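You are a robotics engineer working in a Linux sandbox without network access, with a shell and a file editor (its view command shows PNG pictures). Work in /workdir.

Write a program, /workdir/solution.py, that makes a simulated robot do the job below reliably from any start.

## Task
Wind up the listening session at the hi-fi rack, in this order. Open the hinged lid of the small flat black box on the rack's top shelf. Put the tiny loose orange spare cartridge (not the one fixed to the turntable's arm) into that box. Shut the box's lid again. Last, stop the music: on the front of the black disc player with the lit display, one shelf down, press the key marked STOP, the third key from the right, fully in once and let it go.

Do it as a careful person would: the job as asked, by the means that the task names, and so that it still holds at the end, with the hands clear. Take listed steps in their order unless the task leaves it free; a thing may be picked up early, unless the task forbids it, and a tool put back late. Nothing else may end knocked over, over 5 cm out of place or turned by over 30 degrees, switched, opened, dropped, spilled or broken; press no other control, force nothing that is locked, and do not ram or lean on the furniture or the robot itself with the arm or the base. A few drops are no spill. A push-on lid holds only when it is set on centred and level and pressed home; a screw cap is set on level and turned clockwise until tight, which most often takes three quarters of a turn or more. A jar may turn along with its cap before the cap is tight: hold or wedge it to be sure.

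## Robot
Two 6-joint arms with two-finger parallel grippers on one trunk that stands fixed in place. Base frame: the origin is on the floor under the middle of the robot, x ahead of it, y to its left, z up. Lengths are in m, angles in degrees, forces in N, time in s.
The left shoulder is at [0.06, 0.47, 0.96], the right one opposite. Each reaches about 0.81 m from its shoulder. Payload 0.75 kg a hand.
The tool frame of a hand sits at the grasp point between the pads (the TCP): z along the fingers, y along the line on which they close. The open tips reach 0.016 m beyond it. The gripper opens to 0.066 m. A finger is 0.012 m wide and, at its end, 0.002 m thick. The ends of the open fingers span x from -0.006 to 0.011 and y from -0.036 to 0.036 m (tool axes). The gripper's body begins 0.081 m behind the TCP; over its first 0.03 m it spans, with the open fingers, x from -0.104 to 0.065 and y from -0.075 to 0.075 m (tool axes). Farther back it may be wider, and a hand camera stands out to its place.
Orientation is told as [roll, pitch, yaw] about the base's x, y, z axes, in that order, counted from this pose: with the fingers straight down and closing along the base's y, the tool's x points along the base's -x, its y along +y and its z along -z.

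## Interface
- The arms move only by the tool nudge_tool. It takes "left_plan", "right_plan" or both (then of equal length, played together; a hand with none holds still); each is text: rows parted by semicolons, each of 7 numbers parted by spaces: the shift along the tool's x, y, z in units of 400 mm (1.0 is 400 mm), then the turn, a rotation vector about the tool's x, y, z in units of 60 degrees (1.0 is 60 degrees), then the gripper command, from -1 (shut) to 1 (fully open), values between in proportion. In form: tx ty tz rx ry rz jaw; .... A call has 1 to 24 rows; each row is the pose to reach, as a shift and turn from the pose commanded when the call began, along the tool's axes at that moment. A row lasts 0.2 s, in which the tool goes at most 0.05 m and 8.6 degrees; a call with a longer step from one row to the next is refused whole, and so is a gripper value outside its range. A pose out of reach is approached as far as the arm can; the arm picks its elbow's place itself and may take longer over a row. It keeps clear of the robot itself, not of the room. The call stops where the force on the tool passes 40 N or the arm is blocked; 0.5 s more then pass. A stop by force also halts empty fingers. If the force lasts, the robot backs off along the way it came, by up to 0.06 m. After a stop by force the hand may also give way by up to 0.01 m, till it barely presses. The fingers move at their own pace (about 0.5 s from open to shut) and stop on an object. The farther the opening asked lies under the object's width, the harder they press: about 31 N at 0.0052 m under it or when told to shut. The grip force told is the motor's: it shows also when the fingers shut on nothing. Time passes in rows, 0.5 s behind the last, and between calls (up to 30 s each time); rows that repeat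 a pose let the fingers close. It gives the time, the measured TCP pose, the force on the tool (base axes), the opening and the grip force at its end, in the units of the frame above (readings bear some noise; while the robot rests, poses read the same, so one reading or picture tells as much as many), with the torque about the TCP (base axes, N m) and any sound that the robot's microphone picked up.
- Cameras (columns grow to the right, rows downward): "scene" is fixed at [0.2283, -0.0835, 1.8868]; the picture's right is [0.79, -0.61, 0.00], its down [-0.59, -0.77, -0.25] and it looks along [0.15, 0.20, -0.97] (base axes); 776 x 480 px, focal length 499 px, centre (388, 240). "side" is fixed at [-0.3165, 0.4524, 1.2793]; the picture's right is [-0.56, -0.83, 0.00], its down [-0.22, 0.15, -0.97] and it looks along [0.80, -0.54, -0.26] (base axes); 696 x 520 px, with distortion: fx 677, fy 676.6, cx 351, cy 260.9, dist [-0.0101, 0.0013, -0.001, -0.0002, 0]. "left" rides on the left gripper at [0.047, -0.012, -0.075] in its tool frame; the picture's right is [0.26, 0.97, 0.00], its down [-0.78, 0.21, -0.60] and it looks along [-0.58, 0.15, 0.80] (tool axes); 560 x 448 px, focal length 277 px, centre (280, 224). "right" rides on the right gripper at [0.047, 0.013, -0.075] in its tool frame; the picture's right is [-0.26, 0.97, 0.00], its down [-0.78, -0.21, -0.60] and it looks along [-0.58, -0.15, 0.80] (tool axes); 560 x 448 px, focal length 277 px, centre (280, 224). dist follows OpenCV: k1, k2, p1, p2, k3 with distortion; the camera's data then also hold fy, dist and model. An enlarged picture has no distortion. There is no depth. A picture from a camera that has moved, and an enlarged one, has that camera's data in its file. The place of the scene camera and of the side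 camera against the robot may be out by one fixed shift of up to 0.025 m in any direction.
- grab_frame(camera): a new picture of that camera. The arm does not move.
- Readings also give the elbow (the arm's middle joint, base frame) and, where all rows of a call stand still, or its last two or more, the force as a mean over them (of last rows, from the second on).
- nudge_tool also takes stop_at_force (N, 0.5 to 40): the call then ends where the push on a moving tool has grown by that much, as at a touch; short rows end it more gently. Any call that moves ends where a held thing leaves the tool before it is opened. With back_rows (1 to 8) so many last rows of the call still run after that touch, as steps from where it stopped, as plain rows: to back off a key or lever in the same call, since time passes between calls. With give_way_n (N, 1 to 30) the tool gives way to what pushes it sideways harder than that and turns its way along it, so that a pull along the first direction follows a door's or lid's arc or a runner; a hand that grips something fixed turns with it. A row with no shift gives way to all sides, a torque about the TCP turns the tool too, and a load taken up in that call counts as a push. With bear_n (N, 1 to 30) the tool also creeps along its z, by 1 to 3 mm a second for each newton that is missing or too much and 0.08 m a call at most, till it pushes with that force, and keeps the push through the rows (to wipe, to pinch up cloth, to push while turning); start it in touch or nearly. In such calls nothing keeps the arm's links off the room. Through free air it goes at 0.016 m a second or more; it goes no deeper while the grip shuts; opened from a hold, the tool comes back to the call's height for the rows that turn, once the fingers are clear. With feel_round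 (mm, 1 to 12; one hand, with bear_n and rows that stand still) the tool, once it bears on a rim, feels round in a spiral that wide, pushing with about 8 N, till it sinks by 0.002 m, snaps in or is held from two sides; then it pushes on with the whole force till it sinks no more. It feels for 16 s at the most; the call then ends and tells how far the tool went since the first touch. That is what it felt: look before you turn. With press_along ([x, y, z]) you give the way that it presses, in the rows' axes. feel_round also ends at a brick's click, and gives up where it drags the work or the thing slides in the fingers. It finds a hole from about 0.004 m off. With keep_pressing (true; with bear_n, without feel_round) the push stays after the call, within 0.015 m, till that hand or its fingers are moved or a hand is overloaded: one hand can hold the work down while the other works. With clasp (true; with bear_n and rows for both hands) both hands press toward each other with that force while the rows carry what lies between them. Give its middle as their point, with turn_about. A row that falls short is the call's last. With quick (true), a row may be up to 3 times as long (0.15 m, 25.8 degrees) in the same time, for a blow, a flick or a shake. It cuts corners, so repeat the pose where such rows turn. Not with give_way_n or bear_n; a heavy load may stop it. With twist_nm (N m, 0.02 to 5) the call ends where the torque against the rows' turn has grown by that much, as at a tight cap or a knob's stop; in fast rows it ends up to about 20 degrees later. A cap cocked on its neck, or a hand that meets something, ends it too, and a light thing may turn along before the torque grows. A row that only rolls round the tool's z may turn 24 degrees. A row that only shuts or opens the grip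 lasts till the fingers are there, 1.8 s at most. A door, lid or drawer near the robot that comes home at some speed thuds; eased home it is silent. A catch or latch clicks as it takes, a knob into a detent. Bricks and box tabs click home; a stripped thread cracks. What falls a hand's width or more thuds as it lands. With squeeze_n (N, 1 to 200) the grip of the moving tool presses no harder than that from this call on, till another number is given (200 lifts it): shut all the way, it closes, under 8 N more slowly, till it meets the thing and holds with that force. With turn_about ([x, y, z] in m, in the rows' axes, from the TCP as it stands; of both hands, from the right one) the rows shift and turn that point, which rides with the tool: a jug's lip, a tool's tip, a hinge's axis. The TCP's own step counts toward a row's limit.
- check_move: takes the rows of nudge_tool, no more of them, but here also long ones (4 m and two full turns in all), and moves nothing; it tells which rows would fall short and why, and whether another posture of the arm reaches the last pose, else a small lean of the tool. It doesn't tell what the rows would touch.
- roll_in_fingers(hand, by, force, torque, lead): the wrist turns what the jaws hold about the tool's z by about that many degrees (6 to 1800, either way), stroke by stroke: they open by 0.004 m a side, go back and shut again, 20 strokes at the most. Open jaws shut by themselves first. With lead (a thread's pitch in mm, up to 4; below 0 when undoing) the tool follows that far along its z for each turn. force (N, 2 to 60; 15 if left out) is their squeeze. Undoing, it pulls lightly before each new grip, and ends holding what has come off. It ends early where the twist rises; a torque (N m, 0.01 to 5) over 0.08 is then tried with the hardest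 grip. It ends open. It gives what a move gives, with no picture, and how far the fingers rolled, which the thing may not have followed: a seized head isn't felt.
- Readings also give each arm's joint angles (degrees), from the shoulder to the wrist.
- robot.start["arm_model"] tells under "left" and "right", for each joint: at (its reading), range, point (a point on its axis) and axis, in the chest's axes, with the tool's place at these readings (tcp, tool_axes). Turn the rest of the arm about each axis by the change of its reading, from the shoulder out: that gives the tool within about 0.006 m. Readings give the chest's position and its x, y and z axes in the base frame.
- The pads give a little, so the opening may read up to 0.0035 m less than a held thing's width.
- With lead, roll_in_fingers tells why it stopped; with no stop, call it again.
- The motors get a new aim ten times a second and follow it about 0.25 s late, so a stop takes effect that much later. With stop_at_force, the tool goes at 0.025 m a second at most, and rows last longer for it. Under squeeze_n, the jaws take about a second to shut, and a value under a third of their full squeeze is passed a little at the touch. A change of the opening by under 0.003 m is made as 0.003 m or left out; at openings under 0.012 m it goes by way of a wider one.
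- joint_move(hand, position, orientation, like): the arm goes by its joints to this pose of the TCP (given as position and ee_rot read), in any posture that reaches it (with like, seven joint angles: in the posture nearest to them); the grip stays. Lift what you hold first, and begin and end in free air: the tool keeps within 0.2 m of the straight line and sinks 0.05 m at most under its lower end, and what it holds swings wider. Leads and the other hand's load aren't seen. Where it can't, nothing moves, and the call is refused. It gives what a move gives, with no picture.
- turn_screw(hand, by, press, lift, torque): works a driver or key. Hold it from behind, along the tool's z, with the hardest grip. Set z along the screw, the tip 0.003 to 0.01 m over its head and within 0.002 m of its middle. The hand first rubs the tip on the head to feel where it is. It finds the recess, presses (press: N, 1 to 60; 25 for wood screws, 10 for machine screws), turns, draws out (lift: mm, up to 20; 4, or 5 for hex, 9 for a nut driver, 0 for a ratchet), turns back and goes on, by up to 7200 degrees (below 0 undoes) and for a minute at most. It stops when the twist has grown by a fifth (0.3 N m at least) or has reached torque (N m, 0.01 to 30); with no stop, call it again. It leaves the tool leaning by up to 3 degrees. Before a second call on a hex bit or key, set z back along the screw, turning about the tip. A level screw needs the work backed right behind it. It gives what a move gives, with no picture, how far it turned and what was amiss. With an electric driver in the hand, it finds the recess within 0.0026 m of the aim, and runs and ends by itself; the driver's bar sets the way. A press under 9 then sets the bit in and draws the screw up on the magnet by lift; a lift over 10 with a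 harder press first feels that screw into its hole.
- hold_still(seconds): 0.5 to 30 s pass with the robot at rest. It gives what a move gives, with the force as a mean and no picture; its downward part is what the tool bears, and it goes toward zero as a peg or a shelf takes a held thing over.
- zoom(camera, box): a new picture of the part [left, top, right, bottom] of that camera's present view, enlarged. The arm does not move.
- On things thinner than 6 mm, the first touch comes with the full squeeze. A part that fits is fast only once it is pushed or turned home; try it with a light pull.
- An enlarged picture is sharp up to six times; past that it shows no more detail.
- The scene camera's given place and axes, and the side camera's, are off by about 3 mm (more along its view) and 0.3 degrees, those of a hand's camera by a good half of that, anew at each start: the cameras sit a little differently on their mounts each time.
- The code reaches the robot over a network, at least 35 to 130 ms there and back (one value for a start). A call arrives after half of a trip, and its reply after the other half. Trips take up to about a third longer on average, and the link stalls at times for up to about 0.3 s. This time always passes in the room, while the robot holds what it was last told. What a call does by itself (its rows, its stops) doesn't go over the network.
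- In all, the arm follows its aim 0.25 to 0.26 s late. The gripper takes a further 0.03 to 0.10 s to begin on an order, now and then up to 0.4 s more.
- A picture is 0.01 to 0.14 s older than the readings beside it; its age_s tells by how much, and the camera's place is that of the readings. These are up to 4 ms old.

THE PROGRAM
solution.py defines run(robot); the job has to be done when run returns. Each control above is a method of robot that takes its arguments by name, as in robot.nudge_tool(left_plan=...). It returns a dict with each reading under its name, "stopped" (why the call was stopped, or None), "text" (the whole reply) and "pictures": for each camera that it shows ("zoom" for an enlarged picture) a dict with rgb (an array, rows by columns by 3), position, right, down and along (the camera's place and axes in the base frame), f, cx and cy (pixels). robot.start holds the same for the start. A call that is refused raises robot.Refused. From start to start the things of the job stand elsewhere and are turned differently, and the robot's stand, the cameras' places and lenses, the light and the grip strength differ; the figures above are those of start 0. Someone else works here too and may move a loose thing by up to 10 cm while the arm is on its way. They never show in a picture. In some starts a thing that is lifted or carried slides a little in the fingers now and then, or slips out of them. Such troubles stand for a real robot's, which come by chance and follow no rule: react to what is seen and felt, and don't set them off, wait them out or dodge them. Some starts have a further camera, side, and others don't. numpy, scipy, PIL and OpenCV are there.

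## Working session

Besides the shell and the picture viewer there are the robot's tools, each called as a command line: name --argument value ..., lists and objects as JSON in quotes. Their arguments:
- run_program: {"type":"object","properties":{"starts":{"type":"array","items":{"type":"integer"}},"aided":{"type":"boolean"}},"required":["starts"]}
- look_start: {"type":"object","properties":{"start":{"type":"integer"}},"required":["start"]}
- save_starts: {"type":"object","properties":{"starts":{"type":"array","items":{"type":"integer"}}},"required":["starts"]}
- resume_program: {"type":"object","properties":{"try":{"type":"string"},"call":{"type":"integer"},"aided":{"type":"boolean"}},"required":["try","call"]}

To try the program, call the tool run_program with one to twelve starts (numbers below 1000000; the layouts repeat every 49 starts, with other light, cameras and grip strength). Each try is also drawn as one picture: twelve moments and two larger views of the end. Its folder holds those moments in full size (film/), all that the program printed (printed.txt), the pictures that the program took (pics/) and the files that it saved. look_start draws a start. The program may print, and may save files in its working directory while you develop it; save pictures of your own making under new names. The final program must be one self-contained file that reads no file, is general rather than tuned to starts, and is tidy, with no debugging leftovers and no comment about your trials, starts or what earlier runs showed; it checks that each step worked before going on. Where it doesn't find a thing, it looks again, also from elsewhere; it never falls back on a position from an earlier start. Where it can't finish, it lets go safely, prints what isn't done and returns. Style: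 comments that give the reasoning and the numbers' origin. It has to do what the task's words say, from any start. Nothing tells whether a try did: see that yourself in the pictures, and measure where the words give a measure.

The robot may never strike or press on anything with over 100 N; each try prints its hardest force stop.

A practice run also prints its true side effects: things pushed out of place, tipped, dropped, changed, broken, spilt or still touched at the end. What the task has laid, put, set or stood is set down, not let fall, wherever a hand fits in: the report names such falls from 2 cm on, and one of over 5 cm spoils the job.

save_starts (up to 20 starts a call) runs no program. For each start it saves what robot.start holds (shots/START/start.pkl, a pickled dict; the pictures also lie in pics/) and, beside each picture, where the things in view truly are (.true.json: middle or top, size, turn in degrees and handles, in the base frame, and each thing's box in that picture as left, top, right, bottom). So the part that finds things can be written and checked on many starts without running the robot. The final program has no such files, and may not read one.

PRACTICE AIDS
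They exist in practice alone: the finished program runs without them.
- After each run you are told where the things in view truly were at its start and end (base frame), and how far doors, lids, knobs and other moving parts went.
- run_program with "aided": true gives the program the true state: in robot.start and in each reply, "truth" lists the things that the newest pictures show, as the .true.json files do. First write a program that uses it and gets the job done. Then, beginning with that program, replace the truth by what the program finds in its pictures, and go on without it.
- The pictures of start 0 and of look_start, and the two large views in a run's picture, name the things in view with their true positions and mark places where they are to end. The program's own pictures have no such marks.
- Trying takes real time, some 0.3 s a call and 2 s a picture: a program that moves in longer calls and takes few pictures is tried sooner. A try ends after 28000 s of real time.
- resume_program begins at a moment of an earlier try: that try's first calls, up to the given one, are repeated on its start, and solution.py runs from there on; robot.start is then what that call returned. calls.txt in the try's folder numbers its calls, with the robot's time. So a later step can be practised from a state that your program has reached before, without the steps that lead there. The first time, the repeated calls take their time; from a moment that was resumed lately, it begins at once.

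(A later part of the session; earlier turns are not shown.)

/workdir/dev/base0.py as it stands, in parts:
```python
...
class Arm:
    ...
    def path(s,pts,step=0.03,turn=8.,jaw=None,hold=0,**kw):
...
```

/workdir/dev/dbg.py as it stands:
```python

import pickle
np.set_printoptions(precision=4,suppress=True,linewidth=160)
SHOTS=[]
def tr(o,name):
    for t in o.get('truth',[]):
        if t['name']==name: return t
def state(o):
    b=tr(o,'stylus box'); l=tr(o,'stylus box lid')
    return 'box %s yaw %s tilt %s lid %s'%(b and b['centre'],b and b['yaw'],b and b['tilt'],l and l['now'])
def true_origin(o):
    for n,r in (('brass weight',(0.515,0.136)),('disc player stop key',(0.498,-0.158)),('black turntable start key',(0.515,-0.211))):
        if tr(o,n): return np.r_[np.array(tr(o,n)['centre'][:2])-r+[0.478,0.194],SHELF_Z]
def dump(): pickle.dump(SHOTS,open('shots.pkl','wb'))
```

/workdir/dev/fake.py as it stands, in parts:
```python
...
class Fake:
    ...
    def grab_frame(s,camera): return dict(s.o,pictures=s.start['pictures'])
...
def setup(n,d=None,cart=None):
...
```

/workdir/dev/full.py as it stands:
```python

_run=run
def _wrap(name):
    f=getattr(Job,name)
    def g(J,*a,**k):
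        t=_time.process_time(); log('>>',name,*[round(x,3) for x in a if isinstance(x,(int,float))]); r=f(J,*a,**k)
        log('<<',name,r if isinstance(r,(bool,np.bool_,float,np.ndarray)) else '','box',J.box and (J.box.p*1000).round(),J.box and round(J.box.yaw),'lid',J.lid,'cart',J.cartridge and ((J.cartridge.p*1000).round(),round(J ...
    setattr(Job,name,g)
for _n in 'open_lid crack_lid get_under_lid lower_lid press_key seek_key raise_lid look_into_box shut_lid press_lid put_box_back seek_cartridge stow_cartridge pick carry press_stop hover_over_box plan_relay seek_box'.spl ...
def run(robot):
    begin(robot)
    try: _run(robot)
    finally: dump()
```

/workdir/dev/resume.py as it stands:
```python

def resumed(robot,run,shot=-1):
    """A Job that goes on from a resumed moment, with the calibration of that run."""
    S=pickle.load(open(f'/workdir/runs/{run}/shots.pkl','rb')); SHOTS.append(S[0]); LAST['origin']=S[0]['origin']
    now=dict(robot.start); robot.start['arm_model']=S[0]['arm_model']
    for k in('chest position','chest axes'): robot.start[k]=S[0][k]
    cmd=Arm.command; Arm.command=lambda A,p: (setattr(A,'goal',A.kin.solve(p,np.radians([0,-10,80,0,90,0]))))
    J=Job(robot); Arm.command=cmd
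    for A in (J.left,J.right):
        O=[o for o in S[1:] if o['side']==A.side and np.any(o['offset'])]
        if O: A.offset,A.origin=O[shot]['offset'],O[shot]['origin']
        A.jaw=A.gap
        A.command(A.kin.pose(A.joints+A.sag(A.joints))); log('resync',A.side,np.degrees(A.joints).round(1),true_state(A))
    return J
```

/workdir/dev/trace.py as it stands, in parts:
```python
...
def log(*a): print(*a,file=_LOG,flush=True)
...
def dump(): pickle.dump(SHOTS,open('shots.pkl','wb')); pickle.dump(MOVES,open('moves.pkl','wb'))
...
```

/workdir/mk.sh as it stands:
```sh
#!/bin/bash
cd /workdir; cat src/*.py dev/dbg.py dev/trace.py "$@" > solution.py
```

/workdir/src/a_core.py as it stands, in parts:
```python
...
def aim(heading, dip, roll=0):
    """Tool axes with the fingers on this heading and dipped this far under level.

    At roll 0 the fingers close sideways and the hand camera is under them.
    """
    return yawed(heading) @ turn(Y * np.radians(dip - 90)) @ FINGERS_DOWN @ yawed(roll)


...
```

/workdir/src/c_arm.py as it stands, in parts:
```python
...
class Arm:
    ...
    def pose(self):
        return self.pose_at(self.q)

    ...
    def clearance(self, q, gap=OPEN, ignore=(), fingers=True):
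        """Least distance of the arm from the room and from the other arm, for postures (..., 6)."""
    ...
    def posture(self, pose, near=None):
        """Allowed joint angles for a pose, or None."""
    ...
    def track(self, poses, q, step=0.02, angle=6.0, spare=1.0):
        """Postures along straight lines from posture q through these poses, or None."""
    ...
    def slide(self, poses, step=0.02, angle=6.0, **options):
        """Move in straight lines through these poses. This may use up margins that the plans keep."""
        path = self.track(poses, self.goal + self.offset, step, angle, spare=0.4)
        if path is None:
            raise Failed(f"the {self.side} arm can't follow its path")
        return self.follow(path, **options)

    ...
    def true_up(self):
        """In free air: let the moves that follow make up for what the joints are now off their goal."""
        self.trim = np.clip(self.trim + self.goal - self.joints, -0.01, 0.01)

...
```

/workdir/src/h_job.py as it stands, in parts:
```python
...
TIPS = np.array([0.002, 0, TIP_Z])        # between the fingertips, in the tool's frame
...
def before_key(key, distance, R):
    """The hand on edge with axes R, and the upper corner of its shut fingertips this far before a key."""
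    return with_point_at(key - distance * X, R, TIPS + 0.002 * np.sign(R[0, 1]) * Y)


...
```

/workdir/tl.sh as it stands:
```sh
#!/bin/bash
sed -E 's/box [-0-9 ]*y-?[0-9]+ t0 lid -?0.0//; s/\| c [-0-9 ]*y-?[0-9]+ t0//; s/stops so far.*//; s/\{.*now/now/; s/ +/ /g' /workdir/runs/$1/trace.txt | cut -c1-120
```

resume_program --try "038_start7" --call 157 --aided true

```text
start 7: the program ran to its end; ended at 371 s after 38 calls; force stops 9, the hardest at 50 N; side effects: cd player stop is still touched; picture: runs/041_start7/film.png
truly, at the start (base frame, m): stylus box lid middle [0.41, 0.159, 0.916], turned to -0.0 degrees (shut 0.0, open 105.0); spare cartridge middle [0.357, -0.18, 0.893], turned -90.0 degrees; stylus box middle [0.411, 0.159, 0.899], turned -103.0 degrees; disc player stop key middle [0.398, -0.258, 0.701], slid to -0.0 (shut 0.0, open 0.002); brass weight middle [0.415, 0.036, 0.986], turned -90.0 degrees; black turntable speed key middle [0.415, -0.271, 0.98], slid to -0.0 (shut 0.0, open 0.002); black turntable start key middle [0.415, -0.311, 0.98], slid to -0.0 (shut 0.0, open 0.002); turntable lid middle [0.571, -0.146, 1.028], turned to -0.0 degrees (shut 0.0, open 75.0); record middle [0.59, -0.096, 0.995], turned -90.0 degrees; black turntable platter middle [0.59, -0.096, 0.981], turned to -0.0 degrees (shut 0.0, open 360.0); black turntable middle [0.577, -0.146, 0.952], turned -90.0 degrees; fir cone middle [0.44, -0.065, 0.791], turned -86.0 degrees; fir cone middle [0.45, -0.24, 0.789], turned -88.0 degrees; black turntable cue lever middle [0.632, -0.326, 0.985], turned to -0.0 degrees (shut 0.0, open 50.0)
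truly, at the end (base frame, m): stylus box lid middle [0.405, 0.163, 0.916], turned to -0.0 degrees (shut 0.0, open 105.0); stylus box middle [0.406, 0.162, 0.899], turned -111.0 degrees; disc player stop key middle [0.398, -0.258, 0.701], slid to -0.0 (shut 0.0, open 0.002); disc player back key middle [0.398, -0.298, 0.701], slid to -0.0 (shut 0.0, open 0.002); disc player pause key middle [0.398, -0.22, 0.701], slid to -0.0 (shut 0.0, open 0.002); disc player next key middle [0.398, -0.334, 0.701], slid to -0.0 (shut 0.0, open 0.002); disc player play key middle [0.398, -0.18, 0.701], slid to -0.0 (shut 0.0, open 0.002); fir cone middle [0.45, -0.24, 0.789], turned -88.0 degrees; disc player open key middle [0.398, -0.13, 0.701], slid to -0.0 (shut 0.0, open 0.002); fir cone middle [0.495, -0.138, 0.79], turned -93.0 degrees; disc player middle [0.575, -0.15, 0.698], turned -90.0 degrees; fir cone middle [0.44, -0.065, 0.791], turned -86.0 degrees; disc tray middle [0.491, -0.025, 0.726], slid to 0.0 (shut 0.0, open 0.15); black turntable speed key middle [0.415, -0.271, 0.98], slid to -0.0 (shut 0.0, open 0.002); black turntable start key middle [0.415, -0.311, 0.98], slid to -0.0 (shut 0.0, open 0.002); disc player power key middle [0.398, 0.035, 0.675], slid to -0.0 (shut 0.0, open 0.002)
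truly, parts that move: stylus box lid turns from 0 (shut) to 105 (open) degrees: -0 at the start, -0 to -0 on the way, -0 at the end; disc player stop key slides from 0 (shut) to 2 (open) mm: -0 at the start, -0 to 2 on the way, -0 at the end; black turntable speed key slides from 0 (shut) to 2 (open) mm: -0 at the start, -0 to -0 on the way, -0 at the end; black turntable start key slides from 0 (shut) to 2 (open) mm: -0 at the start, -0 to -0 on the way, -0 at the end; turntable lid turns from 0 (shut) to 75 (open) degrees: -0 at the start, -0 to -0 on the way, -0 at the end; black turntable platter turns from 0 (shut) to 360 (open) degrees: -0 at the start, -0 to -0 on the way, -0 at the end; black turntable cue lever turns from 0 (shut) to 50 (open) degrees: -0 at the start, -0 to -0 on the way, -0 at the end; disc player pause key slides from 0 (shut) to 2 (open) mm: -0 at the start, -0 to -0 on the way, -0 at the end
```

```bash
cd /workdir && ./tl.sh 041_start7 | grep -E -A3 '^(try|stuck)' | grep -v 1541
```

```text
try -7 0 0.014 0.013
run:1545 r n7 t336 tip 16 -367 -187 h0 d49 g12 f -21 -3 2 | KEY 2.0 heard: click 
run:1546 r n6 t338 tip 12 -367 -188 h0 d48 g14 f 26 10 -13 | 
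stuck
run:1548 r n2 t339 tip 12 -367 -187 h0 d48 g14 f 7 6 6 | 
run:1548 r n3 t340 tip 10 -367 -189 h0 d48 g20 f 5 4 4 | 
run:1548 r n4 t342 tip 11 -368 -189 h0 d48 g20 f 0 -2 -1 | STOP stopped in row 4 (right hand): the force on the tool pas
--
try -9 0 0.014 0.013
run:1545 r n5 t350 tip 15 -368 -186 h0 d50 g13 f -23 -5 4 | KEY 2.0 heard: click 
run:1546 r n6 t352 tip 12 -368 -187 h0 d48 g15 f 20 3 -7 | 
stuck
run:1548 r n2 t353 tip 12 -368 -187 h0 d48 g14 f 4 0 0 | 
run:1548 r n3 t354 tip 11 -368 -189 h0 d48 g19 f 2 4 5 | 
run:1548 r n3 t357 tip 11 -368 -189 h0 d48 g19 f 2 0 0 | STOP stopped in row 3 (right hand): the force on the tool passe
--
try -11 0 0.014 0.013
run:1545 r n5 t365 tip 15 -368 -186 h0 d49 g13 f -20 -3 0 | KEY 2.0 heard: click 
run:1546 r n6 t366 tip 12 -368 -187 h0 d48 g15 f 24 11 -11 | 
stuck
run:1548 r n2 t368 tip 13 -368 -187 h0 d48 g14 f 3 1 8 | 
run:1548 r n3 t369 tip 11 -368 -189 h0 d48 g19 f 1 1 5 | 
run:1548 r n4 t371 tip 11 -368 -189 h0 d48 g19 f 1 0 0 | STOP stopped in row 4 (right hand): the force on the tool passe
```

```bash
cd /workdir && ls runs/041_start7/pics runs/038_start7/pics | tail -12; python3 - <<'E'
from PIL import Image
import glob
a=sorted(glob.glob('/workdir/runs/041_start7/pics/*right*.png'))[-3]; b=sorted(glob.glob('/workdir/runs/038_start7/pics/*right*.png'))[-1]
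import numpy as np
def g(f):
    im=np.array(Image.open(f).convert('RGB')).astype(float); im=255*(im/255)**0.6
    return Image.fromarray(im.astype('uint8')).crop((130,0,430,260)).resize((780,676),Image.LANCZOS)
o=Image.new('RGB',(1560,676)); o.paste(g(a),(0,0)); o.paste(g(b),(780,0)); o.save('/workdir/pics/m.png')
E
```

```text
163_left.json
163_left.png
189_right.json
189_right.png

runs/041_start7/pics:
200_right.json
200_right.png
214_right.json
214_right.png
228_right.json
228_right.png
```

View /workdir/pics/m.png

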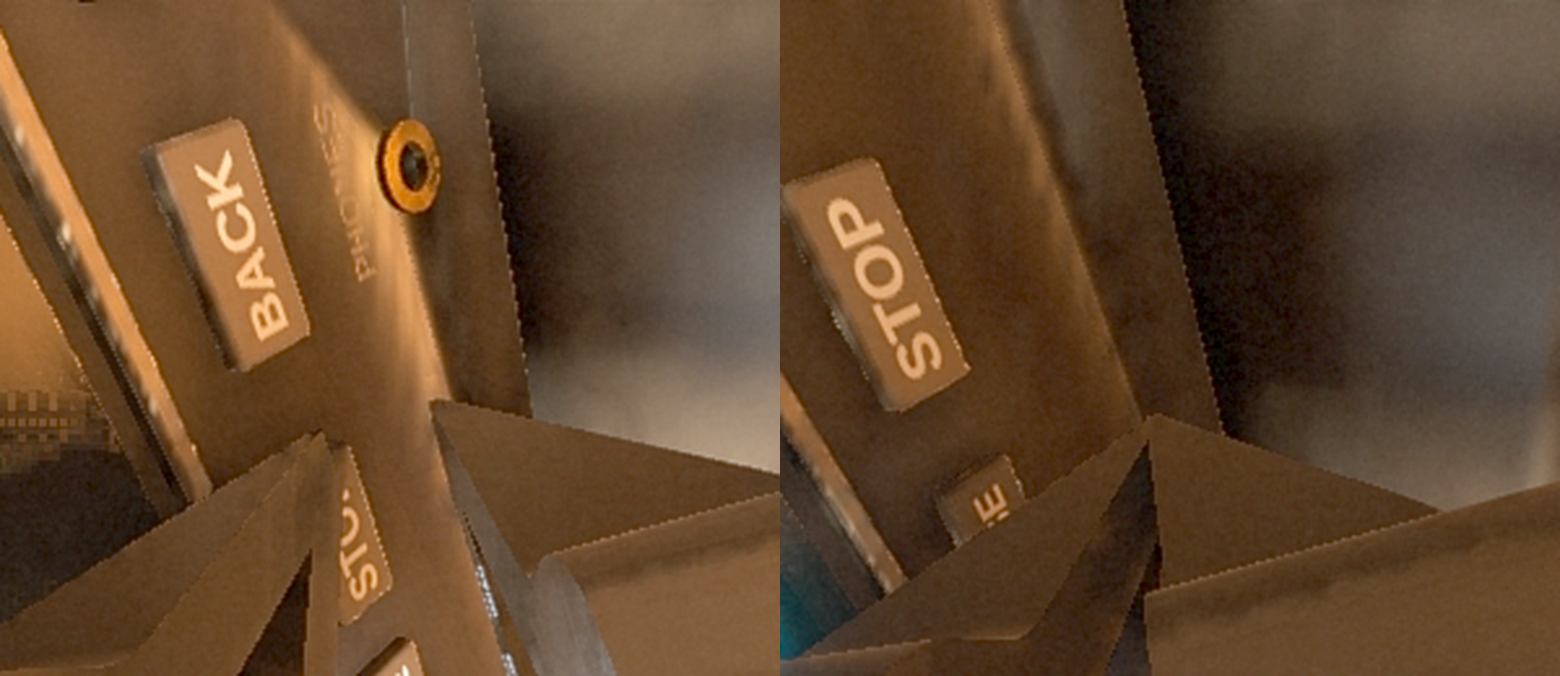

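```bash
cd /workdir && cat > dev/p8.py <<'E'

def run(robot):
    try:
        J=resumed(robot,'038_start7'); A=J.right; A.jaw=0; R=A.pose.R; R=aim(0,round(np.degrees(np.arcsin(-R[2,2]))),90*np.sign(R[2,1])*np.sign(aim(0,45,90)[2,1]))
        key0=np.array([0.018,-0.3585,-0.1803]); up=np.sign(R[0,1])*R[:,1]; gap=0
        for dy,dz,depth in ((6,0,.007),(8,0,.007),(0,5,.007),(0,7,.007),(0,-5,.007),(0,-7,.007),(-7,0,.007),(-8,0,.007),(-9,0,.007),(-11,0,.007),(0,5,.013),(0,7,.013),(0,-5,.013),(0,-7,.013),(6,0,.013),(8,0,.013)):
            A.trim=np.zeros(6); key=key0+np.array([0,dy,dz])*1e-3-up*gap/2
            A.slide([before_key(key,0.017,R)],step=0.006,jaw=gap)
            for d in (0.011,0.007):
                A.slide([before_key(key,d,R)],step=0.004); A.true_up()
            log('try',dy,dz,gap,depth)
            A.slide([before_key(key+0.25*depth*Z,-depth,R)],step=0.004)
            r=A.slide([before_key(key,0.005,R)],step=0.004)
            if (A.pose@TIPS+up*gap/2)[0]>0.016:
                log('stuck'); break
    finally: dump()
E
./mk.sh dev/resume.py dev/p8.py
```

```text
(no output)
```

resume_program --try "038_start7" --call 157 --aided true

```text
start 7: the program ran to its end; ended at 444 s after 82 calls; force stops 0; side effects: none; picture: runs/042_start7/film.png
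truly, at the start (base frame, m): stylus box lid middle [0.41, 0.159, 0.916], turned to -0.0 degrees (shut 0.0, open 105.0); spare cartridge middle [0.357, -0.18, 0.893], turned -90.0 degrees; stylus box middle [0.411, 0.159, 0.899], turned -103.0 degrees; disc player stop key middle [0.398, -0.258, 0.701], slid to -0.0 (shut 0.0, open 0.002); brass weight middle [0.415, 0.036, 0.986], turned -90.0 degrees; black turntable speed key middle [0.415, -0.271, 0.98], slid to -0.0 (shut 0.0, open 0.002); black turntable start key middle [0.415, -0.311, 0.98], slid to -0.0 (shut 0.0, open 0.002); turntable lid middle [0.571, -0.146, 1.028], turned to -0.0 degrees (shut 0.0, open 75.0); record middle [0.59, -0.096, 0.995], turned -90.0 degrees; black turntable platter middle [0.59, -0.096, 0.981], turned to -0.0 degrees (shut 0.0, open 360.0); black turntable middle [0.577, -0.146, 0.952], turned -90.0 degrees; fir cone middle [0.44, -0.065, 0.791], turned -86.0 degrees; fir cone middle [0.45, -0.24, 0.789], turned -88.0 degrees; black turntable cue lever middle [0.632, -0.326, 0.985], turned to -0.0 degrees (shut 0.0, open 50.0)
truly, at the end (base frame, m): stylus box lid middle [0.405, 0.163, 0.916], turned to -0.0 degrees (shut 0.0, open 105.0); stylus box middle [0.406, 0.162, 0.899], turned -111.0 degrees; disc player stop key middle [0.398, -0.258, 0.701], slid to -0.0 (shut 0.0, open 0.002); disc player pause key middle [0.398, -0.22, 0.701], slid to -0.0 (shut 0.0, open 0.002); disc player back key middle [0.398, -0.298, 0.701], slid to -0.0 (shut 0.0, open 0.002); disc player play key middle [0.398, -0.18, 0.701], slid to -0.0 (shut 0.0, open 0.002); fir cone middle [0.45, -0.24, 0.789], turned -88.0 degrees; disc player open key middle [0.398, -0.13, 0.701], slid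 to -0.0 (shut 0.0, open 0.002); fir cone middle [0.44, -0.065, 0.791], turned -86.0 degrees; disc player middle [0.575, -0.15, 0.698], turned -90.0 degrees; disc tray middle [0.491, -0.025, 0.726], slid to 0.0 (shut 0.0, open 0.15); black turntable speed key middle [0.415, -0.271, 0.98], slid to -0.0 (shut 0.0, open 0.002); black turntable start key middle [0.415, -0.311, 0.98], slid to -0.0 (shut 0.0, open 0.002); disc player power key middle [0.398, 0.035, 0.675], slid to -0.0 (shut 0.0, open 0.002); black turntable middle [0.577, -0.146, 0.952], turned -90.0 degrees; audio converter middle [0.525, -0.152, 0.439], turned -90.0 degrees
truly, parts that move: stylus box lid turns from 0 (shut) to 105 (open) degrees: -0 at the start, -0 to -0 on the way, -0 at the end; disc player stop key slides from 0 (shut) to 2 (open) mm: -0 at the start, -0 to 2 on the way, -0 at the end; black turntable speed key slides from 0 (shut) to 2 (open) mm: -0 at the start, -0 to -0 on the way, -0 at the end; black turntable start key slides from 0 (shut) to 2 (open) mm: -0 at the start, -0 to -0 on the way, -0 at the end; turntable lid turns from 0 (shut) to 75 (open) degrees: -0 at the start, -0 to -0 on the way, -0 at the end; black turntable platter turns from 0 (shut) to 360 (open) degrees: -0 at the start, -0 to -0 on the way, -0 at the end; black turntable cue lever turns from 0 (shut) to 50 (open) degrees: -0 at the start, -0 to -0 on the way, -0 at the end; disc player pause key slides from 0 (shut) to 2 (open) mm: -0 at the start, -0 to -0 on the way, -0 at the end
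```

```bash
cd /workdir && ./tl.sh 042_start7 | grep -E -A2 '^(try|stuck)' | grep -v -E '1541|^--' | sed -E 's/run:[0-9]+ r n[0-9]+ t[0-9]+//' | paste - - - | cut -c1-200
```

```text
try 6 0 0 0.007	 tip 20 -354 -183 h0 d49 g0 f -8 -4 0 | KEY 2.0 heard: click 	 tip 9 -356 -185 h0 d49 g0 f 5 4 -5 | 
try 8 0 0 0.007	 tip 20 -350 -181 h0 d49 g0 f -9 -4 1 | KEY 2.0 heard: click 	 tip 12 -352 -182 h0 d48 g0 f 5 3 -2 | 
try 0 5 0 0.007	 tip 20 -358 -177 h0 d49 g0 f -10 -4 2 | KEY 2.0 heard: click 	 tip 11 -361 -177 h0 d48 g0 f 3 4 0 | 
try 0 7 0 0.007	 tip 20 -362 -177 h0 d49 g0 f -8 -3 0 | KEY 1.9 heard: click 	 tip 9 -364 -178 h-1 d49 g0 f 4 4 -2 | 
try 0 -5 0 0.007	 tip 20 -357 -187 h0 d49 g0 f -12 -5 0 | KEY 2.0 heard: click 	 tip 10 -360 -187 h0 d49 g0 f 4 2 0 | 
try 0 -7 0 0.007	 tip 20 -360 -190 h0 d49 g0 f -4 -1 -9 | KEY 1.1 heard: click 	 tip 10 -363 -190 h0 d49 g0 f 5 4 -1 | 
try -7 0 0 0.007	 tip 20 -367 -183 h0 d49 g0 f -8 -2 -3 | KEY 1.9 heard: click 	 tip 10 -368 -183 h0 d48 g0 f 5 4 -3 | 
try -8 0 0 0.007	 tip 20 -368 -183 h0 d49 g0 f -8 -2 -1 | KEY 2.0 heard: click 	 tip 10 -370 -183 h0 d48 g0 f 4 1 -4 | 
try -9 0 0 0.007	 tip 20 -369 -184 h0 d49 g0 f -10 -3 0 | KEY 2.0 heard: click 	 tip 10 -370 -184 h0 d49 g0 f 3 2 -4 | 
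try -11 0 0 0.007	 tip 20 -370 -183 h0 d49 g0 f -8 0 0 | KEY 2.0 heard: click 	 tip 10 -372 -184 h0 d49 g0 f 4 2 -2 | 
try 0 5 0 0.013	 tip 20 -358 -179 h0 d50 g0 f -19 -5 0 | KEY 2.0 heard: click 	 tip 10 -362 -178 h0 d48 g0 f 5 4 1 | 
try 0 7 0 0.013	 tip 20 -359 -177 h0 d50 g0 f -16 -3 0 | KEY 2.0 heard: click 	 tip 11 -361 -176 h0 d49 g0 f 4 3 0 | 
try 0 -5 0 0.013	 tip 21 -360 -189 h0 d50 g0 f -16 -3 0 | KEY 2.0 heard: click 	 tip 11 -363 -188 h0 d49 g0 f 4 2 1 | 
try 0 -7 0 0.013	 tip 21 -360 -190 h0 d50 g0 f -15 -3 -4 | KEY 2.0 heard: click 	 tip 11 -361 -189 h0 d48 g0 f 4 1 4 | 
try 6 0 0 0.013	 tip 20 -353 -183 h0 d50 g0 f -17 -3 0 | KEY 2.0 heard: click 	 tip 11 -355 -182 h0 d49 g0 f 4 3 -1 | 
try 8 0 0 0.013	 tip 20 -351 -183 h0 d50 g0 f -22 -7 2 | KEY 2.0 heard: click 	 tip 12 -353 -182 h0 d48 g0 f 4 2 3 | 
```

```bash
cd /workdir && for d in runs/03[0-8]_*; do n=$(grep -E '^(press_key|probe|run)' $d/trace.txt 2>/dev/null| grep -o 'click' | wc -l); [ $n -gt 1 ] && echo $d $n; done; for d in runs/03[0-8]_*; do grep -q '^press_key' $d/trace.txt && { echo == $d; ./tl.sh $(basename $d) | grep -E '^press_key' | grep -B1 -A1 -E 'KEY|click' | cut -c14-100; }; done | head -90
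```

```text
runs/034_start18 2
== runs/030_start0
4 r n4 t332 tip 16 -359 -192 h0 d25 g0 f -6 -4 1 | 
4 r n2 t332 tip 18 -357 -190 h0 d25 g0 f -5 -5 -2 | KEY 0.8 
4 r n2 t334 tip 19 -356 -190 h0 d25 g0 f -8 -4 -5 | KEY 2.0 heard: click
4 r n2 t334 tip 20 -355 -190 h0 d25 g0 f -10 -5 -6 | KEY 2.0 
4 r n2 t336 tip 21 -354 -191 h0 d26 g0 f -11 -4 -1 | KEY 2.0 
8 r n5 t337 tip -1 -356 -187 h0 d24 g0 f 7 8 -14 | 
== runs/030_start3
4 r n2 t289 tip 18 -354 -192 h0 d25 g0 f -6 -7 1 | 
4 r n2 t290 tip 19 -353 -192 h0 d25 g0 f -8 -7 1 | KEY 1.3 heard: click
4 r n2 t291 tip 20 -350 -191 h0 d25 g0 f -12 -10 3 | KEY 2.0 
4 r n2 t292 tip 20 -346 -189 h0 d25 g0 f -16 -10 5 | KEY 2.0 
8 r n5 t293 tip -1 -355 -187 h0 d25 g0 f 8 12 -15 | 
== runs/031_start9
4 r n2 t300 tip 17 -357 -191 h0 d31 g0 f -4 -4 -7 | 
4 r n2 t301 tip 18 -357 -191 h0 d31 g0 f -6 -3 -4 | KEY 0.7 
4 r n2 t302 tip 20 -357 -191 h0 d32 g0 f -7 -3 -5 | KEY 2.0 heard: click
4 r n2 t303 tip 21 -357 -192 h0 d32 g0 f -11 -7 -3 | KEY 2.0 
4 r n2 t304 tip 21 -357 -192 h0 d32 g0 f -19 -8 -4 | KEY 2.0 
8 r n6 t306 tip -1 -356 -187 h0 d31 g0 f 5 7 -14 | 
== runs/032_start1
5 r n4 t338 tip 16 -353 -192 h0 d25 g0 f -8 -5 2 | 
5 r n2 t339 tip 18 -353 -191 h0 d25 g0 f -5 -2 -5 | KEY 0.3 
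5 r n2 t340 tip 20 -353 -190 h0 d25 g0 f -6 -1 -9 | KEY 2.0 heard: click
5 r n2 t341 tip 20 -351 -190 h0 d25 g0 f -11 -5 -6 | KEY 2.0 
5 r n2 t342 tip 20 -350 -191 h0 d26 g0 f -17 -5 -5 | KEY 2.0 
9 r n5 t343 tip -1 -354 -188 h0 d25 g0 f 6 6 -15 | 
== runs/032_start10
5 r n2 t308 tip 19 -359 -188 h0 d25 g0 f -4 -4 -1 | 
5 r n2 t309 tip 20 -357 -187 h0 d25 g0 f -6 -3 -3 | KEY 0.6 
5 r n2 t310 tip 22 -357 -188 h0 d25 g0 f -7 -2 -4 | KEY 2.0 heard: click
5 r n2 t311 tip 22 -355 -188 h0 d25 g0 f -11 -4 -4 | KEY 2.0 
5 r n2 t312 tip 22 -353 -189 h0 d26 g0 f -17 -4 -4 | KEY 2.0 
9 r n6 t313 tip -2 -357 -188 h0 d25 g0 f 6 7 -13 | 
== runs/032_start13
5 r n3 t313 tip 16 -352 -192 h0 d25 g0 f -5 -4 2 | 
5 r n2 t314 tip 18 -351 -189 h0 d25 g0 f -6 -2 -8 | KEY 2.0 heard: click
5 r n2 t315 tip 18 -349 -189 h0 d25 g0 f -12 -4 -6 | KEY 2.0 
5 r n2 t316 tip 18 -347 -190 h0 d25 g0 f -15 -4 -6 | KEY 2.0 
9 r n5 t318 tip 0 -354 -186 h0 d24 g0 f 6 5 -14 | 
== runs/032_start2
5 r n3 t326 tip 15 -352 -188 h0 d49 g0 f -5 -3 2 | 
5 r n2 t327 tip 18 -352 -187 h0 d49 g0 f -5 0 -10 | KEY 0.8 heard: click
5 r n2 t328 tip 19 -352 -187 h0 d49 g0 f -8 -1 -4 | KEY 2.0 
5 r n2 t329 tip 19 -351 -187 h0 d49 g0 f -13 -4 -2 | KEY 2.0 
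9 r n5 t331 tip -1 -355 -186 h0 d48 g0 f 6 6 -14 | 
== runs/034_start18
4 r n3 t338 tip 15 -356 -188 h0 d55 g0 f -5 -3 0 | 
4 r n2 t339 tip 17 -356 -186 h0 d55 g0 f -3 1 -7 | KEY 0.2 heard: click
4 r n2 t340 tip 18 -356 -187 h0 d55 g0 f -6 0 -7 | KEY 1.6 heard: click
4 r n2 t341 tip 19 -356 -187 h0 d56 g0 f -11 -4 -2 | KEY 2.0 
8 r n5 t344 tip 17 -356 -187 h0 d54 g0 f 0 0 0 | STOP stopped in row 5 (right hand): th
== runs/034_start24
4 r n3 t383 tip 16 -349 -185 h0 d25 g0 f -6 -3 -8 | 
4 r n2 t384 tip 19 -349 -186 h0 d25 g0 f -8 -3 -8 | KEY 1.8 heard: click
4 r n2 t385 tip 19 -350 -187 h0 d25 g0 f -12 -5 -8 | KEY 2.0 
4 r n2 t386 tip 19 -350 -189 h0 d26 g0 f -17 -3 -9 | KEY 2.0 
8 r n5 t388 tip -1 -356 -185 h0 d24 g0 f 6 3 3 | 
== runs/034_start5
4 r n3 t364 tip 16 -355 -182 h0 d58 g0 f -3 -7 3 | 
4 r n2 t365 tip 17 -355 -181 h0 d58 g0 f -4 -5 0 | KEY 0.9 heard: click 
4 r n2 t366 tip 18 -354 -181 h0 d58 g0 f -6 -5 0 | KEY 2.0 
4 r n2 t367 tip 19 -354 -181 h0 d58 g0 f -7 2 0 | KEY 2.0 
8 r n5 t368 tip 16 -354 -181 h0 d56 g0 f 29 10 -8 | 
== runs/034_start6
4 r n4 t354 tip 15 -351 -194 h0 d25 g0 f -10 -11 3 | 
4 r n2 t355 tip 16 -351 -194 h0 d25 g0 f -12 -9 5 | KEY 0.7 
4 r n2 t356 tip 17 -350 -194 h0 d25 g0 f -17 -14 7 | KEY 2.0 heard: click
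4 r n2 t357 tip 18 -349 -194 h0 d25 g0 f -19 -14 7 | KEY 2.0 
4 r n2 t358 tip 18 -349 -195 h0 d26 g0 f -28 -20 11 | KEY 1.8 
8 r n5 t360 tip -1 -355 -188 h0 d24 g0 f 11 11 -15 | 
== runs/034_start7
4 r n3 t307 tip 15 -356 -187 h0 d49 g0 f -5 -2 0 | 
4 r n2 t308 tip 17 -355 -186 h0 d49 g0 f -3 0 -4 | KEY 1.7 heard: click 
4 r n2 t309 tip 18 -355 -186 h0 d49 g0 f -9 -2 -4 | KEY 2.0 
4 r n2 t310 tip 18 -355 -186 h0 d50 g0 f -14 -2 0 | KEY 2.0 
8 r n5 t311 tip -1 -355 -186 h0 d49 g0 f 4 2 3 | 
== runs/038_start18
5 r n3 t414 tip 10 -349 -187 h0 d54 g0 f 0 3 1 | 
8 r n7 t416 tip 18 -357 -188 h-1 d56 g0 f -16 -4 0 | KEY 2.0 heard: click 
2 r n3 t419 tip -3 -357 -184 h0 d55 g0 f 3 3 5 | 
== runs/038_start21
5 r n3 t379 tip 10 -351 -188 h0 d55 g0 f -4 -6 2 | 
8 r n7 t381 tip 17 -349 -189 h0 d56 g0 f -21 -8 4 | KEY 2.0 heard: click
2 r n3 t383 tip -1 -353 -184 h0 d54 g0 f 3 3 4 | 
== runs/038_start5
5 r n3 t346 tip 8 -352 -183 h0 d58 g0 f -4 -7 3 | 
8 r n7 t348 tip 19 -353 -181 h0 d58 g0 f -18 -11 9 | KEY 2.0 heard: click
2 r n4 t356 tip 17 -354 -182 h1 d57 g0 f 0 -4 0 | STOP stopped in row 4 (right hand): t
== runs/038_start7
```

```bash
cd /workdir && tail -16 runs/038_start5/calls.txt | head -6; grep CAL runs/038_start5/trace.txt; cat > dev/p8.py <<'E'

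def run(robot):
    try:
        J=resumed(robot,'038_start5'); A=J.right; A.jaw=0; R=A.pose.R; R=aim(0,round(np.degrees(np.arcsin(-R[2,2]))),90*np.sign(R[2,1])*np.sign(aim(0,45,90)[2,1]))
        key0=np.array([0.018,-0.3532,-0.1811]); up=np.sign(R[0,1])*R[:,1]; gap=0
        for dy,dz,depth in ((0,-6,.007),(0,-4,.007),(0,-2,.007),(4,-2,.007),(0,0,.007),(4,0,.007),(0,-6,.013),(0,-4,.013),(4,-2,.013),(0,-2,.013),(4,0,.013),(0,2,.007),(0,4,.007),(0,0,.013)):
            A.trim=np.zeros(6); key=key0+np.array([0,dy,dz])*1e-3-up*gap/2
            A.slide([before_key(key,0.017,R)],step=0.006,jaw=gap)
            for d in (0.011,0.007):
                A.slide([before_key(key,d,R)],step=0.004); A.true_up()
            log('try',dy,dz,gap,depth)
            A.slide([before_key(key+0.25*depth*Z,-depth,R)],step=0.004)
            r=A.slide([before_key(key,0.005,R)],step=0.004)
            if (A.pose@TIPS+up*gap/2)[0]>0.015:
                log('stuck'); robot.grab_frame(camera='right'); break
    finally: dump()
E
./mk.sh dev/resume.py dev/p8.py
```

```text
162 341.6 s nudge_tool
163 341.7 s grab_frame
164 343.6 s nudge_tool
165 344.8 s nudge_tool
166 345.9 s nudge_tool
167 347.9 s nudge_tool
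CAL left 7 [-0.81  0.07  0.07  1.83  0.98 -2.55] [-3.  0. -5.] 1.6792708359937945
CAL right 6 [ 0.75  0.03  0.03 -2.32  1.15 -1.09] [-5.  -3.  -3.5] 0.31553564050457983
```

resume_program --try "038_start5" --call 164 --aided true

```text
start 5: the program ran to its end; ended at 373 s after 23 calls; force stops 0; side effects: cd player stop is still touched; picture: runs/043_start5/film.png
truly, at the start (base frame, m): stylus box lid middle [0.388, 0.315, 0.916], turned to -0.0 degrees (shut 0.0, open 105.0); spare cartridge middle [0.307, -0.03, 0.893], turned -90.0 degrees; stylus box middle [0.389, 0.315, 0.899], turned -83.0 degrees; disc player stop key middle [0.348, -0.108, 0.701], slid to -0.0 (shut 0.0, open 0.002); brass weight middle [0.365, 0.186, 0.986], turned -90.0 degrees; fir cone middle [0.401, -0.728, 0.967], turned -96.0 degrees; black turntable start key middle [0.365, -0.161, 0.98], slid to -0.0 (shut 0.0, open 0.002); black turntable speed key middle [0.365, -0.121, 0.98], slid to -0.0 (shut 0.0, open 0.002); record middle [0.54, 0.054, 0.995], turned -90.0 degrees; black turntable platter middle [0.54, 0.054, 0.981], turned to -0.0 degrees (shut 0.0, open 360.0); fir cone middle [0.349, -0.855, 0.965], turned 76.0 degrees; black turntable cue lever middle [0.582, -0.176, 0.985], turned to -0.0 degrees (shut 0.0, open 50.0)
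truly, at the end (base frame, m): stylus box lid middle [0.397, 0.308, 0.916], turned to -0.0 degrees (shut 0.0, open 105.0); spare cartridge middle [0.385, 0.315, 0.899], turned -10.0 degrees; stylus box middle [0.398, 0.309, 0.899], turned -80.0 degrees; disc player stop key middle [0.348, -0.108, 0.701], slid to -0.0 (shut 0.0, open 0.002); disc player pause key middle [0.348, -0.07, 0.701], slid to -0.0 (shut 0.0, open 0.002); disc player back key middle [0.348, -0.148, 0.701], slid to -0.0 (shut 0.0, open 0.002); disc player play key middle [0.348, -0.03, 0.701], slid to -0.0 (shut 0.0, open 0.002); disc player next key middle [0.348, -0.184, 0.701], slid to -0.0 (shut 0.0, open 0.002); fir cone middle [0.4, -0.09, 0.789], turned -88.0 degrees; disc player open key middle [0.348, 0.02, 0.701], slid to -0.0 (shut 0.0, open 0.002); red ornament middle [0.35, -0.249, 0.649], turned -90.0 degrees; disc player middle [0.525, 0.0, 0.698], turned -90.0 degrees; black turntable speed key middle [0.365, -0.121, 0.98], slid to -0.0 (shut 0.0, open 0.002); black turntable start key middle [0.365, -0.161, 0.98], slid to -0.0 (shut 0.0, open 0.002); black turntable middle [0.527, 0.004, 0.952], turned -90.0 degrees; audio converter middle [0.475, -0.002, 0.439], turned -90.0 degrees
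truly, parts that move: stylus box lid turns from 0 (shut) to 105 (open) degrees: -0 at the start, -0 to 90 on the way, -0 at the end; disc player stop key slides from 0 (shut) to 2 (open) mm: -0 at the start, -0 to 2 on the way, -0 at the end; black turntable start key slides from 0 (shut) to 2 (open) mm: -0 at the start, -0 to -0 on the way, -0 at the end; black turntable speed key slides from 0 (shut) to 2 (open) mm: -0 at the start, -0 to -0 on the way, -0 at the end; black turntable platter turns from 0 (shut) to 360 (open) degrees: -0 at the start, -0 to -0 on the way, 0 at the end; black turntable cue lever turns from 0 (shut) to 50 (open) degrees: -0 at the start, -0 to -0 on the way, -0 at the end; turntable lid turns from 0 (shut) to 75 (open) degrees: -0 at the start, -0 to -0 on the way, -0 at the end; disc player open key slides from 0 (shut) to 2 (open) mm: -0 at the start, -0 to -0 on the way, -0 at the end
```

```bash
cd /workdir && ./tl.sh 043_start5 | grep -E -A2 '^(try|stuck)' | grep -v -E '1541|^--' | sed -E 's/run:[0-9]+ r n[0-9]+ t[0-9]+//' | paste - - - | cut -c1-200
```

```text
try 0 -6 0 0.007	 tip 19 -352 -188 h0 d58 g0 f -9 -8 6 | KEY 2.0 heard: click	 tip 11 -356 -191 h-1 d58 g0 f 5 9 -10 | 
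try 0 -4 0 0.007	 tip 19 -353 -185 h0 d58 g0 f -11 -11 8 | KEY 2.0 heard: click	 tip 12 -355 -186 h-1 d58 g0 f 4 8 -8 | 
try 0 -2 0 0.007	 tip 19 -352 -183 h0 d58 g0 f -8 -8 6 | KEY 2.0 heard: click	 tip 10 -356 -186 h0 d58 g0 f 5 8 -11 | 
try 4 -2 0 0.007	 tip 19 -350 -184 h0 d58 g0 f -9 -11 7 | KEY 2.0 heard: click	 tip 17 -350 -184 h0 d57 g0 f 18 17 -13 | 
stuck		
```

```bash
cd /workdir && python3 - <<'E'
from PIL import Image
import glob
a=sorted(glob.glob('/workdir/runs/043_start5/pics/*right*.png'))[-1]; b=sorted(glob.glob('/workdir/runs/038_start5/pics/*right*.png'))[-1]
import numpy as np
def g(f):
    im=np.array(Image.open(f).convert('RGB')).astype(float); im=255*(im/255)**0.6
    return Image.fromarray(im.astype('uint8')).crop((130,0,430,260)).resize((690,598),Image.LANCZOS)
o=Image.new('RGB',(1380,598)); o.paste(g(a),(0,0)); o.paste(g(b),(690,0)); o.save('/workdir/pics/m.png')
E
```

```text
(no output)
```

View /workdir/pics/m.png

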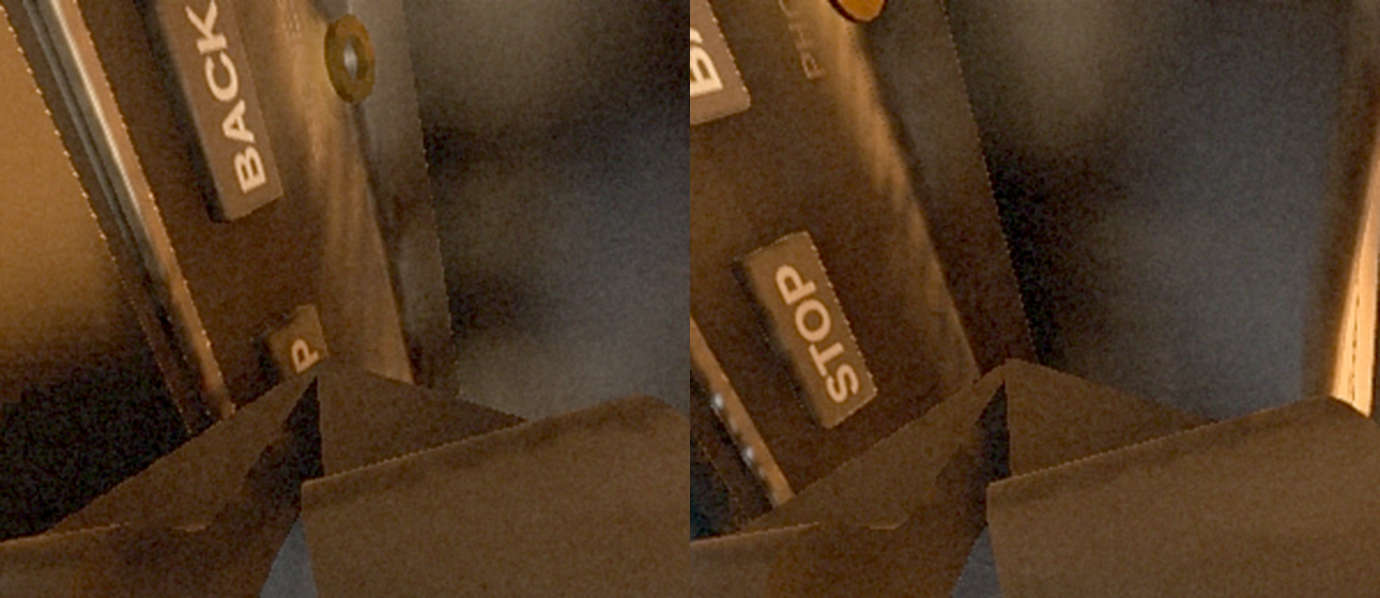

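```bash
cd /workdir && cat > /tmp/v.py <<'E'
import sys; sys.path.insert(0,'/workdir/dev'); sys.path.insert(0,'/workdir')
from fake import *
for n in (5,18,7):
    G,f,S,O=setup(n); J=G['Job'](f); A=J.right; A.origin=J.left.origin=O; aim=G['aim']; bk=G['before_key']; K=G['STOP_KEY']
    print(n,O)
    for h in (-30,-15,0,15,30,45):
        row=[]
        for r in (-120,-105,-90,-75,-60,-45,-30):
            best=(-99,0)
            for d in range(25,70,3):
                q=A.posture(bk(K,0.01,aim(h,d,r)))
                if q is not None and A.track([bk(K,-0.01,aim(h,d,r))],q) is not None:
                    c=min(A.clearance(q,fingers=False)*1000,12)
                    if c>best[0]+.5: best=(c,d)
            row.append('%3d@%2d'%best if best[1] else '   -  ')
        print('h%3d'%h,*row)
E
./mk.sh dev/full.py; python3 /tmp/v.py
```

```text
5 [0.328 0.244 0.886]
h-30  12@52  12@52  10@52   3@49  -9@46 -11@52 -11@46
h-15  11@55  11@55  12@55   0@52 -11@52 -11@52 -12@49
h  0   1@55   9@55  12@55   9@55  -4@52 -10@49 -12@49
h 15  -5@61   0@55   6@55  11@55   4@52  -5@49 -12@49
h 30 -16@58  -8@58  -1@52   2@49   7@52   1@49 -10@46
h 45  -7@37 -14@52 -11@49  -5@43  -1@40   0@40  -2@43
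18 [0.328 0.144 0.886]
h-30  12@52  12@52  10@52   3@49  -9@46 -11@52 -11@46
h-15  11@55  11@55  12@55   0@52 -11@52 -11@52 -12@49
h  0   1@55   9@55  12@55   9@55  -4@52 -10@49 -12@49
h 15  -5@61   0@55   6@55  11@55   4@52  -5@49 -12@49
h 30 -11@61  -8@58  -1@52   2@49   7@52   1@49 -10@46
h 45    -      -      -      -      -      -      -  
7 [0.378 0.094 0.886]
h-30  12@40  12@40  12@40  12@40   6@34   0@28  -2@28
h-15  12@46  12@43  12@46  11@46   3@43  -4@37  -5@34
h  0  12@49  12@46  12@46  12@46   9@46  -2@43  -9@40
h 15  12@49  12@46  12@46  12@43  12@46   6@43  -1@40
h 30    -      -      -      -      -      -      -  
h 45   0@34   1@37   0@37   2@37   2@37   2@37   2@37
```

```bash
cd /workdir && cat > dev/p8.py <<'E'

def run(robot):
    try:
        J=resumed(robot,'038_start5'); A=J.right; A.jaw=0; R=A.pose.R; R=aim(0,round(np.degrees(np.arcsin(-R[2,2]))),90*np.sign(R[2,1])*np.sign(aim(0,45,90)[2,1]))
        key0=np.array([0.018,-0.3532,-0.1811]); up=np.sign(R[0,1])*R[:,1]; gap=0
        for dy,dz,depth in ((0,-6,.007),(0,-4,.007),(0,-2,.007),(4,-2,.007)):
            A.trim=np.zeros(6); key=key0+np.array([0,dy,dz])*1e-3-up*gap/2
            A.slide([before_key(key,0.017,R)],step=0.006,jaw=gap)
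            for d in (0.011,0.007):
                A.slide([before_key(key,d,R)],step=0.004); A.true_up()
            log('try',dy,dz,gap,depth)
            A.slide([before_key(key+0.25*depth*Z,-depth,R)],step=0.004)
            r=A.slide([before_key(key,0.005,R)],step=0.004)
        for name,sh,ang in (('pull',(-6,0,0),(0,58,-90)),('right',(0,-10,0),(0,58,-90)),('left',(0,10,0),(0,58,-90)),('down',(0,0,-10),(0,58,-90)),('up',(0,0,10),(0,58,-90)),('flatter',(0,0,0),(0,54,-90)),('steeper',(0,0,0),(0,61,-90)),('h-',(0,0,0),(-15,58,-90)),('h+',(0,0,0),(10,58,-90)),('r+',(0,0,0),(0,58,-75)),('r-',(0,0,0),(0,58,-105)),('push',(14,0,0),(0,58,-90))):
            log('try',name)
            A.slide([before_key(key+np.array(sh)*1e-3,0.003,aim(*ang))],step=0.004,angle=4)
            A.slide([before_key(key,0.005,R)],step=0.004)
            if (A.pose@TIPS)[0]<0.015: log('free'); break
    finally: dump()
E
./mk.sh dev/resume.py dev/p8.py; cat > tp.sh <<'E'
#!/bin/bash
./tl.sh $1 | grep -E -A2 '^(try|stuck|free)' | grep -v -E '1541|^--' | sed -E 's/run:[0-9]+ r n[0-9]+ t[0-9]+//; s/heard: //; s/ g0//' | paste - - - | cut -c1-200
E
chmod +x tp.sh
```

```text
(no output)
```

resume_program --try "038_start5" --call 164 --aided true

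```text
start 5: the program ran to its end; ended at 375 s after 24 calls; force stops 0; side effects: none; picture: runs/044_start5/film.png
truly, at the start (base frame, m): stylus box lid middle [0.388, 0.315, 0.916], turned to -0.0 degrees (shut 0.0, open 105.0); spare cartridge middle [0.307, -0.03, 0.893], turned -90.0 degrees; stylus box middle [0.389, 0.315, 0.899], turned -83.0 degrees; disc player stop key middle [0.348, -0.108, 0.701], slid to -0.0 (shut 0.0, open 0.002); brass weight middle [0.365, 0.186, 0.986], turned -90.0 degrees; fir cone middle [0.401, -0.728, 0.967], turned -96.0 degrees; black turntable start key middle [0.365, -0.161, 0.98], slid to -0.0 (shut 0.0, open 0.002); black turntable speed key middle [0.365, -0.121, 0.98], slid to -0.0 (shut 0.0, open 0.002); record middle [0.54, 0.054, 0.995], turned -90.0 degrees; black turntable platter middle [0.54, 0.054, 0.981], turned to -0.0 degrees (shut 0.0, open 360.0); fir cone middle [0.349, -0.855, 0.965], turned 76.0 degrees; black turntable cue lever middle [0.582, -0.176, 0.985], turned to -0.0 degrees (shut 0.0, open 50.0)
truly, at the end (base frame, m): stylus box lid middle [0.397, 0.308, 0.916], turned to -0.0 degrees (shut 0.0, open 105.0); stylus box middle [0.398, 0.309, 0.899], turned -80.0 degrees; disc player stop key middle [0.348, -0.108, 0.701], slid to -0.0 (shut 0.0, open 0.002); disc player back key middle [0.348, -0.148, 0.701], slid to -0.0 (shut 0.0, open 0.002); fir cone middle [0.4, -0.09, 0.789], turned -88.0 degrees; disc player middle [0.525, 0.0, 0.698], turned -90.0 degrees; disc tray middle [0.441, 0.125, 0.726], slid to 0.0 (shut 0.0, open 0.15); black turntable speed key middle [0.365, -0.121, 0.98], slid to -0.0 (shut 0.0, open 0.002); black turntable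 start key middle [0.365, -0.161, 0.98], slid to -0.0 (shut 0.0, open 0.002); black turntable middle [0.527, 0.004, 0.952], turned -90.0 degrees; audio converter middle [0.475, -0.002, 0.439], turned -90.0 degrees; black turntable platter middle [0.54, 0.054, 0.981], turned to 0.0 degrees (shut 0.0, open 360.0); black turntable cue lever middle [0.582, -0.176, 0.985], turned to -0.0 degrees (shut 0.0, open 50.0); brass weight middle [0.365, 0.186, 0.986], turned -90.0 degrees; turntable lid middle [0.521, 0.004, 1.028], turned to -0.0 degrees (shut 0.0, open 75.0); record middle [0.54, 0.054, 0.995], turned -90.0 degrees
truly, parts that move: stylus box lid turns from 0 (shut) to 105 (open) degrees: -0 at the start, -0 to -0 on the way, -0 at the end; disc player stop key slides from 0 (shut) to 2 (open) mm: -0 at the start, -0 to 2 on the way, -0 at the end; black turntable start key slides from 0 (shut) to 2 (open) mm: -0 at the start, -0 to -0 on the way, -0 at the end; black turntable speed key slides from 0 (shut) to 2 (open) mm: -0 at the start, -0 to -0 on the way, -0 at the end; black turntable platter turns from 0 (shut) to 360 (open) degrees: -0 at the start, -0 to -0 on the way, 0 at the end; black turntable cue lever turns from 0 (shut) to 50 (open) degrees: -0 at the start, -0 to -0 on the way, -0 at the end; disc player back key slides from 0 (shut) to 2 (open) mm: -0 at the start, -0 to -0 on the way, -0 at the end; disc player open key slides from 0 (shut) to 2 (open) mm: -0 at the start, -0 to -0 on the way, -0 at the end
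```

```bash
cd /workdir && ./tp.sh 044_start5
```

```text
try 0 -6 0 0.007	 tip 19 -353 -188 h0 d58 f -10 -9 6 | KEY 2.0 click	 tip 11 -358 -191 h-1 d58 f 5 9 -11 | 
try 0 -4 0 0.007	 tip 19 -353 -185 h0 d58 f -11 -10 7 | KEY 2.0 click	 tip 11 -356 -187 h0 d58 f 4 9 -9 | 
try 0 -2 0 0.007	 tip 19 -352 -183 h0 d58 f -8 -6 7 | KEY 2.0 click	 tip 11 -357 -185 h0 d57 f 5 9 -10 | 
try 4 -2 0 0.007	 tip 19 -349 -184 h0 d58 f -9 -10 8 | KEY 2.0 click	 tip 11 -352 -186 h-1 d57 f 4 9 -8 | 
try pull	 tip 7 -352 -187 h-1 d57 f 5 9 -10 | 	 tip 11 -350 -185 h0 d57 f -4 -7 6 | 
free		
```

```bash
cd /workdir && cat > dev/p8.py <<'E'

def trials(J,key0,ang,n,depth,rng):
    A=J.right; R=aim(*ang); h,d,r=ang; stuck=0
    A.slide([before_key(key0,0.02,R)],step=0.006,angle=4,jaw=0)
    for i in range(n):
        off=rng.uniform(-1,1,3)*[0,4,3]; key=key0+off*1e-3; A.trim=np.zeros(6)
        A.slide([before_key(key,0.017,R),before_key(key,0.009,R)],step=0.005); A.true_up(); h0=len(A.sounds)
        A.slide([before_key(key+0.25*depth*Z,-depth,R)],step=0.004); tip=(A.pose@TIPS*1000).round(); k=tr(A.reply,'disc player stop key'); f=A.force.round()
        A.slide([before_key(key,0.005,R)],step=0.004)
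        st=(A.pose@TIPS)[0]>0.0155
        print(ang,tip,f[0],k and k['now'],len(A.sounds)-h0,'STUCK' if st else '')
        if st:
            for name,sh,a in MOVES_:
                A.slide([before_key(key+np.array(sh)*1e-3,0.003,aim(*np.add(ang,a)))],step=0.004,angle=4)
                A.slide([before_key(key,0.005,R)],step=0.004)
                if (A.pose@TIPS)[0]<0.015: print('  freed by',name); break
            else: print('  never freed'); return False
    return True
MOVES_=(('right',(0,-10,0),(0,0,0)),('left',(0,10,0),(0,0,0)),('down',(0,0,-10),(0,0,0)),('up',(0,0,10),(0,0,0)),('flatter',(0,0,0),(0,-4,0)),('steeper',(0,0,0),(0,3,0)),('h-',(0,0,0),(-15,0,0)),('h+',(0,0,0),(10,0,0)),('r+',(0,0,0),(0,0,15)),('r-',(0,0,0),(0,0,-15)),('push',(14,0,0),(0,0,0)),('pull',(-8,0,0),(0,0,0)))
def run(robot):
    try:
        J=resumed(robot,'038_start5'); rng=np.random.default_rng(1); key0=np.array([0.018,-0.3532,-0.183])
        trials(J,key0,(-20,55,-90),25,0.011,rng) and trials(J,key0,(0,58,-90),25,0.011,rng)
    finally: dump()
E
./mk.sh dev/resume.py dev/p8.py
```

```text
(no output)
```

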